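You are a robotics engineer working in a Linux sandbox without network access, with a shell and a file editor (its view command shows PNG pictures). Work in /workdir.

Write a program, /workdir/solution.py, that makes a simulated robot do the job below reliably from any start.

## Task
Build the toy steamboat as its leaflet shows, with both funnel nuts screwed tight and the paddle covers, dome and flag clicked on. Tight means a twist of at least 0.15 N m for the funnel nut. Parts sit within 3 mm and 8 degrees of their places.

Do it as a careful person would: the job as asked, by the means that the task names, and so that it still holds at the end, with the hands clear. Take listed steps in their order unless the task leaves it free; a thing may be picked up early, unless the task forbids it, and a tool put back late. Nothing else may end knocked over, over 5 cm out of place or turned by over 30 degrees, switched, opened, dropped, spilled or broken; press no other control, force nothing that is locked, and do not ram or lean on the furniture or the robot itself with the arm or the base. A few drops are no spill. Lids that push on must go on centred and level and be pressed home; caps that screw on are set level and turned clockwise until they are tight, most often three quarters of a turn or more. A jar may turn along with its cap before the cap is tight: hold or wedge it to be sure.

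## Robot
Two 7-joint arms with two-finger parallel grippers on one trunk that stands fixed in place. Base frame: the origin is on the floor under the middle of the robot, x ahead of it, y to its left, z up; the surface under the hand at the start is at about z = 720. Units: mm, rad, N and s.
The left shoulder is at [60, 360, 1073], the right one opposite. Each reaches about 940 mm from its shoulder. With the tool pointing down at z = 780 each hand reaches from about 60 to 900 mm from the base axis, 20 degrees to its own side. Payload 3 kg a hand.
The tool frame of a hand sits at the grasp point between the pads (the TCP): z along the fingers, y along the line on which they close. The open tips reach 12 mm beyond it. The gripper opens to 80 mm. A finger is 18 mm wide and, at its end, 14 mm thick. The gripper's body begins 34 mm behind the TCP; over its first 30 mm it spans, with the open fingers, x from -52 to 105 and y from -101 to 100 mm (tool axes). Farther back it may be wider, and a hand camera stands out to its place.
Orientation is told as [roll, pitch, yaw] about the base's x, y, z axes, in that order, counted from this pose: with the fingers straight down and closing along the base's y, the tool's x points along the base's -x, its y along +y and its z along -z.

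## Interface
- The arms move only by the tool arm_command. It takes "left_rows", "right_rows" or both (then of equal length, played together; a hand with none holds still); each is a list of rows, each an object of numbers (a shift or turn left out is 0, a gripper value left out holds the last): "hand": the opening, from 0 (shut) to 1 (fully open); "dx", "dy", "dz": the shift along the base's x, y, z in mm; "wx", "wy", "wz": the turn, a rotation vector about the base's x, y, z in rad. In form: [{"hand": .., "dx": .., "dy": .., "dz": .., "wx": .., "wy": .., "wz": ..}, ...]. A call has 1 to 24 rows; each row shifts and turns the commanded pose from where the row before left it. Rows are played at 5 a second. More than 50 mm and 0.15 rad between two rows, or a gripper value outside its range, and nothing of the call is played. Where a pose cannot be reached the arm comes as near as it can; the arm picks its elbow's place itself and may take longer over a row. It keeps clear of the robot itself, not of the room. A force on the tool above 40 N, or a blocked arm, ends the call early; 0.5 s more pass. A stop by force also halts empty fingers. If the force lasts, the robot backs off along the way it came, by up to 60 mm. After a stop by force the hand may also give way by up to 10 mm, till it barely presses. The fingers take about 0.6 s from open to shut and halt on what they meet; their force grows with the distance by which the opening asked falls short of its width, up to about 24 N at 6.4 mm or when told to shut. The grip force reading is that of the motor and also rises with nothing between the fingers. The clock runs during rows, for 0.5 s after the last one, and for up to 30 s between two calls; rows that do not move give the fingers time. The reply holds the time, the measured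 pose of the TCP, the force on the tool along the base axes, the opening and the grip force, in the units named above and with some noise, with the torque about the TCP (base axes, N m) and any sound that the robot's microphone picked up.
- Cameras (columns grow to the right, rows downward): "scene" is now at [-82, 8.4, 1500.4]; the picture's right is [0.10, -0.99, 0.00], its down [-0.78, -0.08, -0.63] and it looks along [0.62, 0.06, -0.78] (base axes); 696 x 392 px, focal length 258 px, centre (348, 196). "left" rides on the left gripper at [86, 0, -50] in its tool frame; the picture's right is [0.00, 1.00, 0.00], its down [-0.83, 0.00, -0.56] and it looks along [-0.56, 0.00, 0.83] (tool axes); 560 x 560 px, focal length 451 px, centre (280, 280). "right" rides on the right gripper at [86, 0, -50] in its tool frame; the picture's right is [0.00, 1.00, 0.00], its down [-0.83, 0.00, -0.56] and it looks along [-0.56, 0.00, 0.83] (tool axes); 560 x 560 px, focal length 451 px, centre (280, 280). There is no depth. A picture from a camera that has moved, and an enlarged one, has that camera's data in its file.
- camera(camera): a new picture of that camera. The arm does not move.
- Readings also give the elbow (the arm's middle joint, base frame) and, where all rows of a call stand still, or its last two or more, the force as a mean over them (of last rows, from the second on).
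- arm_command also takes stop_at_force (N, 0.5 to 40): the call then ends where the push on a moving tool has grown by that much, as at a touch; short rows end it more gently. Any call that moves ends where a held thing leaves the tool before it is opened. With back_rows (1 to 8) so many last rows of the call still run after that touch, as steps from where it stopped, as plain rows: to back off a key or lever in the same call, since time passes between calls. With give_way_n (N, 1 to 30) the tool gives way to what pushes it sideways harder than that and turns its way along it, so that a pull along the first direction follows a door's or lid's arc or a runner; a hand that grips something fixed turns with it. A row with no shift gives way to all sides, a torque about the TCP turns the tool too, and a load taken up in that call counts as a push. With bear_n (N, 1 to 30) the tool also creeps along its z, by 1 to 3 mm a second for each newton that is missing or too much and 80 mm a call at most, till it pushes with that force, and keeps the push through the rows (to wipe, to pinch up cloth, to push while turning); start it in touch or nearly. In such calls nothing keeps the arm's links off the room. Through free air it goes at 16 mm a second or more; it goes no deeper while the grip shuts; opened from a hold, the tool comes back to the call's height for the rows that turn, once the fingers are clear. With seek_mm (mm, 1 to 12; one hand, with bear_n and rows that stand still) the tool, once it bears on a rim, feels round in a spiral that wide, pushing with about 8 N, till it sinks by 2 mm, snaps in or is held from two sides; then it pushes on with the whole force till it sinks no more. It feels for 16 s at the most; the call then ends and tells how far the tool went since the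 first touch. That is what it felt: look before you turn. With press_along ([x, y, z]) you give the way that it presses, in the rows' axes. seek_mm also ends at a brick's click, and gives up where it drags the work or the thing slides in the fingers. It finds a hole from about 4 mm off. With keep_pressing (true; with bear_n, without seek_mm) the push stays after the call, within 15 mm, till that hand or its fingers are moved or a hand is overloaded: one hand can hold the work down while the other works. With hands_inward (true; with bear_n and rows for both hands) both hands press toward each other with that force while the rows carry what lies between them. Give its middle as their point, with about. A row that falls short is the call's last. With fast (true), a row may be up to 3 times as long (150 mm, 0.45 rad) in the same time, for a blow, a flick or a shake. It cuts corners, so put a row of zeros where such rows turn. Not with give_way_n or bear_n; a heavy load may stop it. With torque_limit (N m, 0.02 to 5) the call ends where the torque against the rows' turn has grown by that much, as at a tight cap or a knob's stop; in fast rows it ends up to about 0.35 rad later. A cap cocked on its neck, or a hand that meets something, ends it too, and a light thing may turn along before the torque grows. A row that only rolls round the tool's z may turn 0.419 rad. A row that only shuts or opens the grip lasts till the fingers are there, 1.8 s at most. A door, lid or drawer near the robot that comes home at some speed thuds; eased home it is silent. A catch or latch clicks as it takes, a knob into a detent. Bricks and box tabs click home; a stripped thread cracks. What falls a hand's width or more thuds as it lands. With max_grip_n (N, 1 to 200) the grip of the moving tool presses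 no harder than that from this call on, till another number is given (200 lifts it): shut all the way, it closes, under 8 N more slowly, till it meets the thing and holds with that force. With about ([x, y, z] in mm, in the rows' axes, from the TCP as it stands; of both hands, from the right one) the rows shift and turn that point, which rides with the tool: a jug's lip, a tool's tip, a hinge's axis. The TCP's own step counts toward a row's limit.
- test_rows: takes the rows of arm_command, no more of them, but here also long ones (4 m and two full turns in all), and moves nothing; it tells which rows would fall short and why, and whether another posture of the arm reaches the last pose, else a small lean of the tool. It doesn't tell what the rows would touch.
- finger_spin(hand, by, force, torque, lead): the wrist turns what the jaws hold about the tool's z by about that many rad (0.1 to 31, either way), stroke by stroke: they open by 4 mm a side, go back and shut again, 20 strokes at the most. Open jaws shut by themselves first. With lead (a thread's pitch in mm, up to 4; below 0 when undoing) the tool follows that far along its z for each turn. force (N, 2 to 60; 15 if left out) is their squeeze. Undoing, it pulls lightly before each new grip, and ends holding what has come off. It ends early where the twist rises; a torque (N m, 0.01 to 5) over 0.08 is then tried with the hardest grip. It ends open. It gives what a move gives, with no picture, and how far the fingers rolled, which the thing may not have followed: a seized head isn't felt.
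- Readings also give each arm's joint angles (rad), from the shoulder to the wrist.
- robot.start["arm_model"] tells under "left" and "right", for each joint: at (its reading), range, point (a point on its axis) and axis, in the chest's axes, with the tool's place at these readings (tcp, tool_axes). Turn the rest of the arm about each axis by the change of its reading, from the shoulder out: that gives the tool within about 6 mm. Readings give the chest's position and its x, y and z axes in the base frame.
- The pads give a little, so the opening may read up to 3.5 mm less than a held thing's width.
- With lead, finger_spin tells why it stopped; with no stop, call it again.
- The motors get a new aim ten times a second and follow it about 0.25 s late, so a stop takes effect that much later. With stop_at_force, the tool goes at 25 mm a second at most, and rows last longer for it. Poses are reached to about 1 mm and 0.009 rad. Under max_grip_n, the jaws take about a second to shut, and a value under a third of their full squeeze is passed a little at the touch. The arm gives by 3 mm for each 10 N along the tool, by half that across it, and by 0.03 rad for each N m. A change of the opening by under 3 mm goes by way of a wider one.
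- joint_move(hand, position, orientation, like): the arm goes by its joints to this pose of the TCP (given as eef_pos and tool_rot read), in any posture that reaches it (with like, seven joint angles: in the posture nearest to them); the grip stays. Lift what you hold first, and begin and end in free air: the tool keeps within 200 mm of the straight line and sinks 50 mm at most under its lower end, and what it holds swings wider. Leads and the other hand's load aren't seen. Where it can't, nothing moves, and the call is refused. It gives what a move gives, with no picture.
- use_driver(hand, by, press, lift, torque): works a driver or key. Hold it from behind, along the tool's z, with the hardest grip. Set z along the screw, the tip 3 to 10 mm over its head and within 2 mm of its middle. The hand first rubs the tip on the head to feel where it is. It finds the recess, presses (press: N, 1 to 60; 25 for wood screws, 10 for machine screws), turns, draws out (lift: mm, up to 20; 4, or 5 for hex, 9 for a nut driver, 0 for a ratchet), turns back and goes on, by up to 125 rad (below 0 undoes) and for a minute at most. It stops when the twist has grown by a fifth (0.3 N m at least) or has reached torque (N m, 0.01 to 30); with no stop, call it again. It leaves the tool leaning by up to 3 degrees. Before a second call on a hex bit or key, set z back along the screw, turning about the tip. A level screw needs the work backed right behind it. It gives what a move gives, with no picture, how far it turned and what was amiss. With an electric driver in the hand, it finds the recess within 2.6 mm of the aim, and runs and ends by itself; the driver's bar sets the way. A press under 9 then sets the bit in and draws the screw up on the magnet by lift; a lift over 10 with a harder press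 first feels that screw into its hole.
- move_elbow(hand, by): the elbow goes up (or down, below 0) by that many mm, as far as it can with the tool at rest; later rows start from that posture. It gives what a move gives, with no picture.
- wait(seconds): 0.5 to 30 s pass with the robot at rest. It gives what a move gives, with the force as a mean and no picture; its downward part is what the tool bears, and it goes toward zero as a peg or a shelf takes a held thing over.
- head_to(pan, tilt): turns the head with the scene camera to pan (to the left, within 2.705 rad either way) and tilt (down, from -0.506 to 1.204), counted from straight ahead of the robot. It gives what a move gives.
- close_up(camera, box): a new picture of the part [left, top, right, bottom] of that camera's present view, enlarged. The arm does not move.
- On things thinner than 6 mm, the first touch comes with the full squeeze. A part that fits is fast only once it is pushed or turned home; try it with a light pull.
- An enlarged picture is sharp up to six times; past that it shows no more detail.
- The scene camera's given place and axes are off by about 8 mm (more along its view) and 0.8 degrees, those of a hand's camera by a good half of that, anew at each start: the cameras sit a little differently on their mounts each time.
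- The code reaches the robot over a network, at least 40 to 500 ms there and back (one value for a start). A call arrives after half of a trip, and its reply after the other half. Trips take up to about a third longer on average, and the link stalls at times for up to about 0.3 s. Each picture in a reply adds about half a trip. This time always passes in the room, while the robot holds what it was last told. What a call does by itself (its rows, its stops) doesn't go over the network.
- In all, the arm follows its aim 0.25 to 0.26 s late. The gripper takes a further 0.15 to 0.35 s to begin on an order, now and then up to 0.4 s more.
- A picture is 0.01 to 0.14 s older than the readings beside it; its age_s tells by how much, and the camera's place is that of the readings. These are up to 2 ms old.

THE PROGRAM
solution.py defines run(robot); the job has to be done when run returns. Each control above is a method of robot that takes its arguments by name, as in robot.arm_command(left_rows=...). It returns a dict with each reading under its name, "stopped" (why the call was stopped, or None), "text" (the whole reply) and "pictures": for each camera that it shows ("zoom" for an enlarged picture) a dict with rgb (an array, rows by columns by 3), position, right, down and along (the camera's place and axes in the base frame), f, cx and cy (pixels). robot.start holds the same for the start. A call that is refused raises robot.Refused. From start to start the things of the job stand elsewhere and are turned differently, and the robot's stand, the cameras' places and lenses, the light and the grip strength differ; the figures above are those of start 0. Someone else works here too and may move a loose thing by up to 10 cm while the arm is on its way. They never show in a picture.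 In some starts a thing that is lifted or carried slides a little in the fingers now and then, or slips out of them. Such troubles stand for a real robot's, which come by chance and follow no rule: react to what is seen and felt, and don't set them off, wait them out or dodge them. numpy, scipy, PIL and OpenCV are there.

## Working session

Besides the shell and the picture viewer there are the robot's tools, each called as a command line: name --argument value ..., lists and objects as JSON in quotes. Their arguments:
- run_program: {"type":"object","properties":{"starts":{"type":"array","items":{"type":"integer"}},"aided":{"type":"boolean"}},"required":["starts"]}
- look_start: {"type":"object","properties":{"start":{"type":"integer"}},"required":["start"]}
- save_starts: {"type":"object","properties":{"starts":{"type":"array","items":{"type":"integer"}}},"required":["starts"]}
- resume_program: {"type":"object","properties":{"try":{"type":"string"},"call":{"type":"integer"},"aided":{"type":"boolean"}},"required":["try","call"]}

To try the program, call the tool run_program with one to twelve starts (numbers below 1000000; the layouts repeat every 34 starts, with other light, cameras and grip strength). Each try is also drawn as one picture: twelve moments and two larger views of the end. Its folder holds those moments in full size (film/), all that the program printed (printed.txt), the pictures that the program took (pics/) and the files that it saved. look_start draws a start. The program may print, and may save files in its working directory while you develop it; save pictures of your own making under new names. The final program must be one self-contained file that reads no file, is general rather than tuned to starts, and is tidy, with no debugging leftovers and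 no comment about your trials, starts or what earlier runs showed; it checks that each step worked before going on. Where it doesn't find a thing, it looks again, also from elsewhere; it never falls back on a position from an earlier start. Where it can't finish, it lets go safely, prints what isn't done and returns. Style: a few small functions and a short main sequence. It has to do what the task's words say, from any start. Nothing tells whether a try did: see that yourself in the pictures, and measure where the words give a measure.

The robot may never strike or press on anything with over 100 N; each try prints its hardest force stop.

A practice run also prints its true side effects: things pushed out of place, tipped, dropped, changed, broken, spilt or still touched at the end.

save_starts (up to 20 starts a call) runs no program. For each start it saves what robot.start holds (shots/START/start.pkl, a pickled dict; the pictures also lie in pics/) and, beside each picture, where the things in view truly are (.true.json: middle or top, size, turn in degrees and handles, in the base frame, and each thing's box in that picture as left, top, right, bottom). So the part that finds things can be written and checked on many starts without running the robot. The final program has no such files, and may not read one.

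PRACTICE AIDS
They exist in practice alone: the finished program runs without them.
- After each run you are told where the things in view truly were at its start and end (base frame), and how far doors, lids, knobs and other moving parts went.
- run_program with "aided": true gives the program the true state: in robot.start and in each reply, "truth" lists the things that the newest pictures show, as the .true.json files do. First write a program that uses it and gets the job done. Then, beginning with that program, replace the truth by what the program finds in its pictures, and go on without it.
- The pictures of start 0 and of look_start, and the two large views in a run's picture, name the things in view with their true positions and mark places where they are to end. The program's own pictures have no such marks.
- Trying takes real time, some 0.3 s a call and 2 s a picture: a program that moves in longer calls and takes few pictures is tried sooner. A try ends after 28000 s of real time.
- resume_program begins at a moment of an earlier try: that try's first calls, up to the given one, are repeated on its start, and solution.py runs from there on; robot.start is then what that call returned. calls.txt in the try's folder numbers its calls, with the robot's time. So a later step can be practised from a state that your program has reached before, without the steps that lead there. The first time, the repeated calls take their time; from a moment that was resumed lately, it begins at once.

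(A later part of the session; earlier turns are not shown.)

run_program --starts '[0,1,2,3,4,5,7]'

```text
start 0: the program ran to its end; ended at 37 s after 15 calls; force stops 0; side effects: none; picture: runs/013_start0/film.png
truly, at the start (base frame, mm): ballast weight middle [431.0, -114.0, 740.0], turned -81.0 degrees; steamboat cabin middle [495.0, 65.0, 743.0], turned -88.0 degrees; cabin roof middle [411.0, 60.0, 741.0], turned -90.0 degrees; steamboat funnel middle [361.0, 150.0, 737.0], turned 162.0 degrees; paddle wheel middle [500.0, 306.0, 759.0], turned -90.0 degrees; steamboat funnel middle [394.0, 456.0, 737.0], turned 0.0 degrees; paddle wheel middle [420.0, 306.0, 759.0], turned -90.0 degrees; steamboat wheelhouse middle [359.0, 284.0, 748.0], turned -77.0 degrees; steamboat mast middle [680.0, -190.0, 768.0], turned -90.0 degrees; orange lifebuoy middle [420.0, -26.0, 734.0], turned 83.0 degrees; white lifebuoy middle [445.0, -342.0, 725.0], turned -175.0 degrees; purple lifebuoy middle [566.0, -305.0, 725.0], turned 128.0 degrees; duck captain middle [790.0, -192.0, 741.0], turned 107.0 degrees; funnel nut middle [479.0, 186.0, 736.0], turned -76.0 degrees; paddle cover middle [554.0, 333.0, 741.0], turned -86.0 degrees; funnel nut middle [374.0, -126.0, 733.0], turned -131.0 degrees
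truly, at the end (base frame, mm): ballast weight middle [431.0, -114.0, 740.0], turned -81.0 degrees; steamboat cabin middle [495.0, 65.0, 743.0], turned -88.0 degrees; cabin roof middle [411.0, 60.0, 741.0], turned -90.0 degrees; steamboat funnel middle [361.0, 150.0, 737.0], turned 162.0 degrees; paddle wheel middle [500.0, 306.0, 759.0], turned -90.0 degrees; steamboat funnel middle [394.0, 456.0, 737.0], turned 0.0 degrees; paddle wheel middle [420.0, 306.0, 759.0], turned -90.0 degrees; steamboat wheelhouse middle [359.0, 284.0, 748.0], turned -77.0 degrees; steamboat mast middle [680.0, -190.0, 768.0], turned -90.0 degrees; orange lifebuoy middle [420.0, -26.0, 734.0], turned 83.0 degrees; white lifebuoy middle [445.0, -342.0, 725.0], turned -175.0 degrees; purple lifebuoy middle [566.0, -305.0, 725.0], turned 128.0 degrees; duck captain middle [790.0, -192.0, 741.0], turned 107.0 degrees; funnel nut middle [479.0, 186.0, 736.0], turned -76.0 degrees; paddle cover middle [554.0, 333.0, 741.0], turned -86.0 degrees; funnel nut middle [374.0, -126.0, 733.0], turned -131.0 degrees
^^^^^^
  File "solution.py", line 1239, in new
    r = old(self, *a, **k); after(self, r, before, *a); return r
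  File "solution.py", line 927, in look
    view = arm.camera.look()
  File "solution.py", line 367, in look
    picture = dict(picture, position=(hand_pose(reply, self.name) @ CAMERA_IN_HAND)[:3, 3])
                                      ~~~~~~~~~^^^^^^^^^^^^^^^^^^
  File "solution.py", line 353, in hand_pose
    return pose(reply[side + "_eef_pos"], Rotation.from_euler("xyz", reply[side + "_tool_rot"]).as_matrix())
                ~~~~~^^^^^^^^^^^^^^^^^^^
KeyError: 'right_eef_pos'

start 1: the program ran to its end; ended at 31 s after 15 calls; force stops 0; side effects: none; picture: runs/013_start1/film.png
truly, at the start (base frame, mm): ballast weight middle [624.0, -136.0, 740.0], turned 21.0 degrees; steamboat cabin middle [445.0, 65.0, 743.0], turned -88.0 degrees; cabin roof middle [361.0, 60.0, 741.0], turned -90.0 degrees; steamboat funnel middle [413.0, 171.0, 746.0], turned -30.0 degrees; paddle wheel middle [450.0, 306.0, 759.0], turned -90.0 degrees; steamboat funnel middle [316.0, 191.0, 737.0], turned 13.0 degrees; paddle wheel middle [370.0, 306.0, 759.0], turned -90.0 degrees; steamboat wheelhouse middle [550.0, 404.0, 744.0], turned -83.0 degrees; steamboat mast middle [630.0, -190.0, 768.0], turned -90.0 degrees; orange lifebuoy middle [517.0, -236.0, 732.0], turned 67.0 degrees; white lifebuoy middle [448.0, -49.0, 734.0], turned -138.0 degrees; purple lifebuoy middle [399.0, -110.0, 734.0], turned 90.0 degrees; duck captain middle [693.0, -230.0, 741.0], turned 105.0 degrees; funnel nut middle [313.0, -93.0, 727.0], turned -161.0 degrees; paddle cover middle [540.0, 295.0, 741.0], turned -86.0 degrees; funnel nut middle [448.0, -315.0, 727.0], turned 44.0 degrees
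truly, at the end (base frame, mm): ballast weight middle [624.0, -136.0, 740.0], turned 21.0 degrees; steamboat cabin middle [445.0, 65.0, 743.0], turned -88.0 degrees; cabin roof middle [361.0, 60.0, 741.0], turned -90.0 degrees; steamboat funnel middle [413.0, 171.0, 746.0], turned -30.0 degrees; paddle wheel middle [450.0, 306.0, 759.0], turned -90.0 degrees; steamboat funnel middle [316.0, 191.0, 737.0], turned 13.0 degrees; paddle wheel middle [370.0, 306.0, 759.0], turned -90.0 degrees; steamboat wheelhouse middle [550.0, 404.0, 744.0], turned -83.0 degrees; steamboat mast middle [630.0, -190.0, 768.0], turned -90.0 degrees; orange lifebuoy middle [517.0, -236.0, 732.0], turned 67.0 degrees; white lifebuoy middle [448.0, -49.0, 734.0], turned -138.0 degrees; purple lifebuoy middle [399.0, -110.0, 734.0], turned 90.0 degrees; duck captain middle [693.0, -230.0, 741.0], turned 105.0 degrees; funnel nut middle [313.0, -93.0, 727.0], turned -161.0 degrees; paddle cover middle [540.0, 295.0, 741.0], turned -86.0 degrees; funnel nut middle [448.0, -315.0, 727.0], turned 44.0 degrees
^^^^^^
  File "solution.py", line 1239, in new
    r = old(self, *a, **k); after(self, r, before, *a); return r
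  File "solution.py", line 927, in look
    view = arm.camera.look()
  File "solution.py", line 367, in look
    picture = dict(picture, position=(hand_pose(reply, self.name) @ CAMERA_IN_HAND)[:3, 3])
                                      ~~~~~~~~~^^^^^^^^^^^^^^^^^^
  File "solution.py", line 353, in hand_pose
    return pose(reply[side + "_eef_pos"], Rotation.from_euler("xyz", reply[side + "_tool_rot"]).as_matrix())
                ~~~~~^^^^^^^^^^^^^^^^^^^
KeyError: 'right_eef_pos'

start 2: the program ran to its end; ended at 39 s after 15 calls; force stops 0; side effects: none; picture: runs/013_start2/film.png
truly, at the start (base frame, mm): ballast weight middle [770.0, -241.0, 731.0], turned 48.0 degrees; steamboat cabin middle [417.0, 174.0, 743.0], turned 172.0 degrees; cabin roof middle [361.0, 10.0, 741.0], turned -90.0 degrees; steamboat funnel middle [307.0, -88.0, 737.0], turned 86.0 degrees; paddle wheel middle [450.0, 256.0, 759.0], turned -90.0 degrees; steamboat funnel middle [411.0, 334.0, 737.0], turned -3.0 degrees; paddle wheel middle [370.0, 256.0, 759.0], turned -90.0 degrees; steamboat wheelhouse middle [596.0, 283.0, 753.0], turned -7.0 degrees; steamboat mast middle [630.0, -240.0, 768.0], turned -90.0 degrees; orange lifebuoy middle [349.0, -150.0, 734.0], turned -138.0 degrees; white lifebuoy middle [443.0, -250.0, 734.0], turned -27.0 degrees; purple lifebuoy middle [552.0, -323.0, 725.0], turned 41.0 degrees; duck captain middle [440.0, -394.0, 741.0], turned -19.0 degrees; funnel nut middle [404.0, -81.0, 736.0], turned -78.0 degrees; paddle cover middle [513.0, 268.0, 741.0], turned 81.0 degrees; funnel nut middle [459.0, -190.0, 736.0], turned 91.0 degrees
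truly, at the end (base frame, mm): ballast weight middle [770.0, -241.0, 731.0], turned 48.0 degrees; steamboat cabin middle [417.0, 174.0, 743.0], turned 172.0 degrees; cabin roof middle [361.0, 10.0, 741.0], turned -90.0 degrees; steamboat funnel middle [307.0, -88.0, 737.0], turned 86.0 degrees; paddle wheel middle [450.0, 256.0, 759.0], turned -90.0 degrees; steamboat funnel middle [411.0, 334.0, 737.0], turned -3.0 degrees; paddle wheel middle [370.0, 256.0, 759.0], turned -90.0 degrees; steamboat wheelhouse middle [596.0, 283.0, 753.0], turned -7.0 degrees; steamboat mast middle [630.0, -240.0, 768.0], turned -90.0 degrees; orange lifebuoy middle [349.0, -150.0, 734.0], turned -138.0 degrees; white lifebuoy middle [443.0, -250.0, 734.0], turned -27.0 degrees; purple lifebuoy middle [552.0, -323.0, 725.0], turned 41.0 degrees; duck captain middle [440.0, -394.0, 741.0], turned -19.0 degrees; funnel nut middle [404.0, -81.0, 736.0], turned -78.0 degrees; paddle cover middle [513.0, 268.0, 741.0], turned 81.0 degrees; funnel nut middle [459.0, -190.0, 736.0], turned 91.0 degrees
^^^^^^
  File "solution.py", line 1239, in new
    r = old(self, *a, **k); after(self, r, before, *a); return r
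  File "solution.py", line 927, in look
    view = arm.camera.look()
  File "solution.py", line 367, in look
    picture = dict(picture, position=(hand_pose(reply, self.name) @ CAMERA_IN_HAND)[:3, 3])
                                      ~~~~~~~~~^^^^^^^^^^^^^^^^^^
  File "solution.py", line 353, in hand_pose
    return pose(reply[side + "_eef_pos"], Rotation.from_euler("xyz", reply[side + "_tool_rot"]).as_matrix())
                ~~~~~^^^^^^^^^^^^^^^^^^^
KeyError: 'right_eef_pos'

start 3: the program ran to its end; ended at 46 s after 15 calls; force stops 0; side effects: none; picture: runs/013_start3/film.png
truly, at the start (base frame, mm): ballast weight middle [474.0, -339.0, 731.0], turned 48.0 degrees; steamboat cabin middle [495.0, 65.0, 743.0], turned -88.0 degrees; cabin roof middle [411.0, 60.0, 741.0], turned -90.0 degrees; steamboat funnel middle [515.0, 201.0, 746.0], turned 39.0 degrees; paddle wheel middle [500.0, 306.0, 759.0], turned -90.0 degrees; steamboat funnel middle [472.0, 145.0, 746.0], turned -102.0 degrees; paddle wheel middle [420.0, 306.0, 759.0], turned -90.0 degrees; steamboat wheelhouse middle [549.0, 262.0, 753.0], turned 105.0 degrees; steamboat mast middle [680.0, -190.0, 768.0], turned -90.0 degrees; orange lifebuoy middle [510.0, -18.0, 734.0], turned 11.0 degrees; white lifebuoy middle [596.0, -316.0, 725.0], turned -81.0 degrees; purple lifebuoy middle [692.0, -145.0, 734.0], turned -25.0 degrees; duck captain middle [408.0, -214.0, 750.0], turned -174.0 degrees; funnel nut middle [390.0, -128.0, 736.0], turned -48.0 degrees; paddle cover middle [665.0, 264.0, 741.0], turned -40.0 degrees; funnel nut middle [483.0, -260.0, 727.0], turned -59.0 degrees
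truly, at the end (base frame, mm): ballast weight middle [474.0, -339.0, 731.0], turned 48.0 degrees; steamboat cabin middle [495.0, 65.0, 743.0], turned -88.0 degrees; cabin roof middle [411.0, 60.0, 741.0], turned -90.0 degrees; steamboat funnel middle [515.0, 201.0, 746.0], turned 39.0 degrees; paddle wheel middle [500.0, 306.0, 759.0], turned -90.0 degrees; steamboat funnel middle [472.0, 145.0, 746.0], turned -102.0 degrees; paddle wheel middle [420.0, 306.0, 759.0], turned -90.0 degrees; steamboat wheelhouse middle [549.0, 262.0, 753.0], turned 105.0 degrees; steamboat mast middle [680.0, -190.0, 768.0], turned -90.0 degrees; orange lifebuoy middle [510.0, -18.0, 734.0], turned 11.0 degrees; white lifebuoy middle [596.0, -316.0, 725.0], turned -81.0 degrees; purple lifebuoy middle [692.0, -145.0, 734.0], turned -25.0 degrees; duck captain middle [408.0, -214.0, 750.0], turned -174.0 degrees; funnel nut middle [390.0, -128.0, 736.0], turned -48.0 degrees; paddle cover middle [665.0, 264.0, 741.0], turned -40.0 degrees; funnel nut middle [483.0, -260.0, 727.0], turned -59.0 degrees
^^^^^^
  File "solution.py", line 1239, in new
    r = old(self, *a, **k); after(self, r, before, *a); return r
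  File "solution.py", line 927, in look
    view = arm.camera.look()
  File "solution.py", line 367, in look
    picture = dict(picture, position=(hand_pose(reply, self.name) @ CAMERA_IN_HAND)[:3, 3])
                                      ~~~~~~~~~^^^^^^^^^^^^^^^^^^
  File "solution.py", line 353, in hand_pose
    return pose(reply[side + "_eef_pos"], Rotation.from_euler("xyz", reply[side + "_tool_rot"]).as_matrix())
                ~~~~~^^^^^^^^^^^^^^^^^^^
KeyError: 'right_eef_pos'

start 4: the program ran to its end; ended at 33 s after 15 calls; force stops 0; side effects: none; picture: runs/013_start4/film.png
truly, at the start (base frame, mm): ballast weight middle [402.0, -351.0, 731.0], turned -52.0 degrees; steamboat cabin middle [495.0, 15.0, 743.0], turned -88.0 degrees; cabin roof middle [411.0, 10.0, 741.0], turned -90.0 degrees; steamboat funnel middle [527.0, 359.0, 737.0], turned -80.0 degrees; paddle wheel middle [500.0, 256.0, 759.0], turned -90.0 degrees; steamboat funnel middle [563.0, 248.0, 746.0], turned -179.0 degrees; paddle wheel middle [420.0, 256.0, 759.0], turned -90.0 degrees; steamboat wheelhouse middle [490.0, 145.0, 753.0], turned -90.0 degrees; steamboat mast middle [680.0, -240.0, 768.0], turned -90.0 degrees; orange lifebuoy middle [462.0, -316.0, 725.0], turned -175.0 degrees; white lifebuoy middle [431.0, 120.0, 734.0], turned -72.0 degrees; purple lifebuoy middle [545.0, -368.0, 725.0], turned 93.0 degrees; duck captain middle [513.0, -98.0, 750.0], turned -151.0 degrees; funnel nut middle [484.0, -157.0, 736.0], turned -154.0 degrees; paddle cover middle [411.0, 399.0, 732.0], turned -138.0 degrees; funnel nut middle [455.0, -88.0, 736.0], turned -167.0 degrees
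truly, at the end (base frame, mm): ballast weight middle [402.0, -351.0, 731.0], turned -52.0 degrees; steamboat cabin middle [495.0, 15.0, 743.0], turned -88.0 degrees; cabin roof middle [411.0, 10.0, 741.0], turned -90.0 degrees; steamboat funnel middle [527.0, 359.0, 737.0], turned -80.0 degrees; paddle wheel middle [500.0, 256.0, 759.0], turned -90.0 degrees; steamboat funnel middle [563.0, 248.0, 746.0], turned -179.0 degrees; paddle wheel middle [420.0, 256.0, 759.0], turned -90.0 degrees; steamboat wheelhouse middle [490.0, 145.0, 753.0], turned -90.0 degrees; steamboat mast middle [680.0, -240.0, 768.0], turned -90.0 degrees; orange lifebuoy middle [462.0, -316.0, 725.0], turned -175.0 degrees; white lifebuoy middle [431.0, 120.0, 734.0], turned -72.0 degrees; purple lifebuoy middle [545.0, -368.0, 725.0], turned 93.0 degrees; duck captain middle [513.0, -98.0, 750.0], turned -151.0 degrees; funnel nut middle [484.0, -157.0, 736.0], turned -154.0 degrees; paddle cover middle [411.0, 399.0, 732.0], turned -138.0 degrees; funnel nut middle [455.0, -88.0, 736.0], turned -167.0 degrees
^^^^^^
  File "solution.py", line 1239, in new
    r = old(self, *a, **k); after(self, r, before, *a); return r
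  File "solution.py", line 927, in look
    view = arm.camera.look()
  File "solution.py", line 367, in look
    picture = dict(picture, position=(hand_pose(reply, self.name) @ CAMERA_IN_HAND)[:3, 3])
                                      ~~~~~~~~~^^^^^^^^^^^^^^^^^^
  File "solution.py", line 353, in hand_pose
    return pose(reply[side + "_eef_pos"], Rotation.from_euler("xyz", reply[side + "_tool_rot"]).as_matrix())
                ~~~~~^^^^^^^^^^^^^^^^^^^
KeyError: 'right_eef_pos'

start 5: the program ran to its end; ended at 35 s after 15 calls; force stops 0; side effects: none; picture: runs/013_start5/film.png
truly, at the start (base frame, mm): ballast weight middle [577.0, -316.0, 740.0], turned 147.0 degrees; steamboat cabin middle [445.0, -35.0, 743.0], turned -88.0 degrees; cabin roof middle [361.0, -40.0, 741.0], turned -90.0 degrees; steamboat funnel middle [465.0, 66.0, 746.0], turned -44.0 degrees; paddle wheel middle [450.0, 206.0, 759.0], turned -90.0 degrees; steamboat funnel middle [418.0, 315.0, 737.0], turned -144.0 degrees; paddle wheel middle [370.0, 206.0, 759.0], turned -90.0 degrees; steamboat wheelhouse middle [541.0, 166.0, 753.0], turned -107.0 degrees; steamboat mast middle [630.0, -290.0, 768.0], turned -90.0 degrees; orange lifebuoy middle [537.0, -380.0, 725.0], turned -83.0 degrees; white lifebuoy middle [309.0, -146.0, 725.0], turned 160.0 degrees; purple lifebuoy middle [392.0, -280.0, 734.0], turned -171.0 degrees; duck captain middle [507.0, -254.0, 750.0], turned -20.0 degrees; funnel nut middle [370.0, 75.0, 736.0], turned 174.0 degrees; paddle cover middle [726.0, 250.0, 732.0], turned 179.0 degrees; funnel nut middle [420.0, -341.0, 732.0], turned -8.0 degrees
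truly, at the end (base frame, mm): ballast weight middle [577.0, -316.0, 740.0], turned 147.0 degrees; steamboat cabin middle [445.0, -35.0, 743.0], turned -88.0 degrees; cabin roof middle [361.0, -40.0, 741.0], turned -90.0 degrees; steamboat funnel middle [465.0, 66.0, 746.0], turned -44.0 degrees; paddle wheel middle [450.0, 206.0, 759.0], turned -90.0 degrees; steamboat funnel middle [418.0, 315.0, 737.0], turned -144.0 degrees; paddle wheel middle [370.0, 206.0, 759.0], turned -90.0 degrees; steamboat wheelhouse middle [541.0, 166.0, 753.0], turned -107.0 degrees; steamboat mast middle [630.0, -290.0, 768.0], turned -90.0 degrees; orange lifebuoy middle [537.0, -380.0, 725.0], turned -83.0 degrees; white lifebuoy middle [309.0, -146.0, 725.0], turned 160.0 degrees; purple lifebuoy middle [392.0, -280.0, 734.0], turned -171.0 degrees; duck captain middle [507.0, -254.0, 750.0], turned -20.0 degrees; funnel nut middle [370.0, 75.0, 736.0], turned 174.0 degrees; paddle cover middle [726.0, 250.0, 732.0], turned 179.0 degrees; funnel nut middle [420.0, -341.0, 732.0], turned -8.0 degrees
^^^^^^
  File "solution.py", line 1239, in new
    r = old(self, *a, **k); after(self, r, before, *a); return r
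  File "solution.py", line 927, in look
    view = arm.camera.look()
  File "solution.py", line 367, in look
    picture = dict(picture, position=(hand_pose(reply, self.name) @ CAMERA_IN_HAND)[:3, 3])
                                      ~~~~~~~~~^^^^^^^^^^^^^^^^^^
  File "solution.py", line 353, in hand_pose
    return pose(reply[side + "_eef_pos"], Rotation.from_euler("xyz", reply[side + "_tool_rot"]).as_matrix())
                ~~~~~^^^^^^^^^^^^^^^^^^^
KeyError: 'right_eef_pos'

start 7: the program ran to its end; ended at 43 s after 15 calls; force stops 0; side effects: none; picture: runs/013_start7/film.png
truly, at the start (base frame, mm): ballast weight middle [635.0, -184.0, 731.0], turned -132.0 degrees; steamboat cabin middle [395.0, 65.0, 743.0], turned -88.0 degrees; cabin roof middle [311.0, 60.0, 741.0], turned -90.0 degrees; steamboat funnel middle [466.0, -134.0, 746.0], turned -71.0 degrees; paddle wheel middle [400.0, 306.0, 759.0], turned -90.0 degrees; steamboat funnel middle [292.0, 245.0, 746.0], turned -176.0 degrees; paddle wheel middle [320.0, 306.0, 759.0], turned -90.0 degrees; steamboat wheelhouse middle [346.0, 432.0, 744.0], turned -5.0 degrees; steamboat mast middle [580.0, -190.0, 768.0], turned -90.0 degrees; orange lifebuoy middle [402.0, -179.0, 734.0], turned 123.0 degrees; white lifebuoy middle [315.0, -205.0, 734.0], turned -137.0 degrees; purple lifebuoy middle [433.0, -279.0, 725.0], turned 82.0 degrees; duck captain middle [582.0, -135.0, 750.0], turned -140.0 degrees; funnel nut middle [267.0, 195.0, 732.0], turned 78.0 degrees; paddle cover middle [379.0, 190.0, 741.0], turned 73.0 degrees; funnel nut middle [391.0, -120.0, 736.0], turned -43.0 degrees
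truly, at the end (base frame, mm): ballast weight middle [635.0, -184.0, 731.0], turned -132.0 degrees; steamboat cabin middle [395.0, 65.0, 743.0], turned -88.0 degrees; cabin roof middle [311.0, 60.0, 741.0], turned -90.0 degrees; steamboat funnel middle [466.0, -134.0, 746.0], turned -71.0 degrees; paddle wheel middle [400.0, 306.0, 759.0], turned -90.0 degrees; steamboat funnel middle [292.0, 245.0, 746.0], turned -176.0 degrees; paddle wheel middle [320.0, 306.0, 759.0], turned -90.0 degrees; steamboat wheelhouse middle [346.0, 432.0, 744.0], turned -5.0 degrees; steamboat mast middle [580.0, -190.0, 768.0], turned -90.0 degrees; orange lifebuoy middle [402.0, -179.0, 734.0], turned 123.0 degrees; white lifebuoy middle [315.0, -205.0, 734.0], turned -137.0 degrees; purple lifebuoy middle [433.0, -279.0, 725.0], turned 82.0 degrees; duck captain middle [582.0, -135.0, 750.0], turned -140.0 degrees; funnel nut middle [267.0, 195.0, 732.0], turned 78.0 degrees; paddle cover middle [379.0, 190.0, 741.0], turned 73.0 degrees; funnel nut middle [391.0, -120.0, 736.0], turned -43.0 degrees
^^^^^^
  File "solution.py", line 1239, in new
    r = old(self, *a, **k); after(self, r, before, *a); return r
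  File "solution.py", line 927, in look
    view = arm.camera.look()
  File "solution.py", line 367, in look
    picture = dict(picture, position=(hand_pose(reply, self.name) @ CAMERA_IN_HAND)[:3, 3])
                                      ~~~~~~~~~^^^^^^^^^^^^^^^^^^
  File "solution.py", line 353, in hand_pose
    return pose(reply[side + "_eef_pos"], Rotation.from_euler("xyz", reply[side + "_tool_rot"]).as_matrix())
                ~~~~~^^^^^^^^^^^^^^^^^^^
KeyError: 'right_eef_pos'
```

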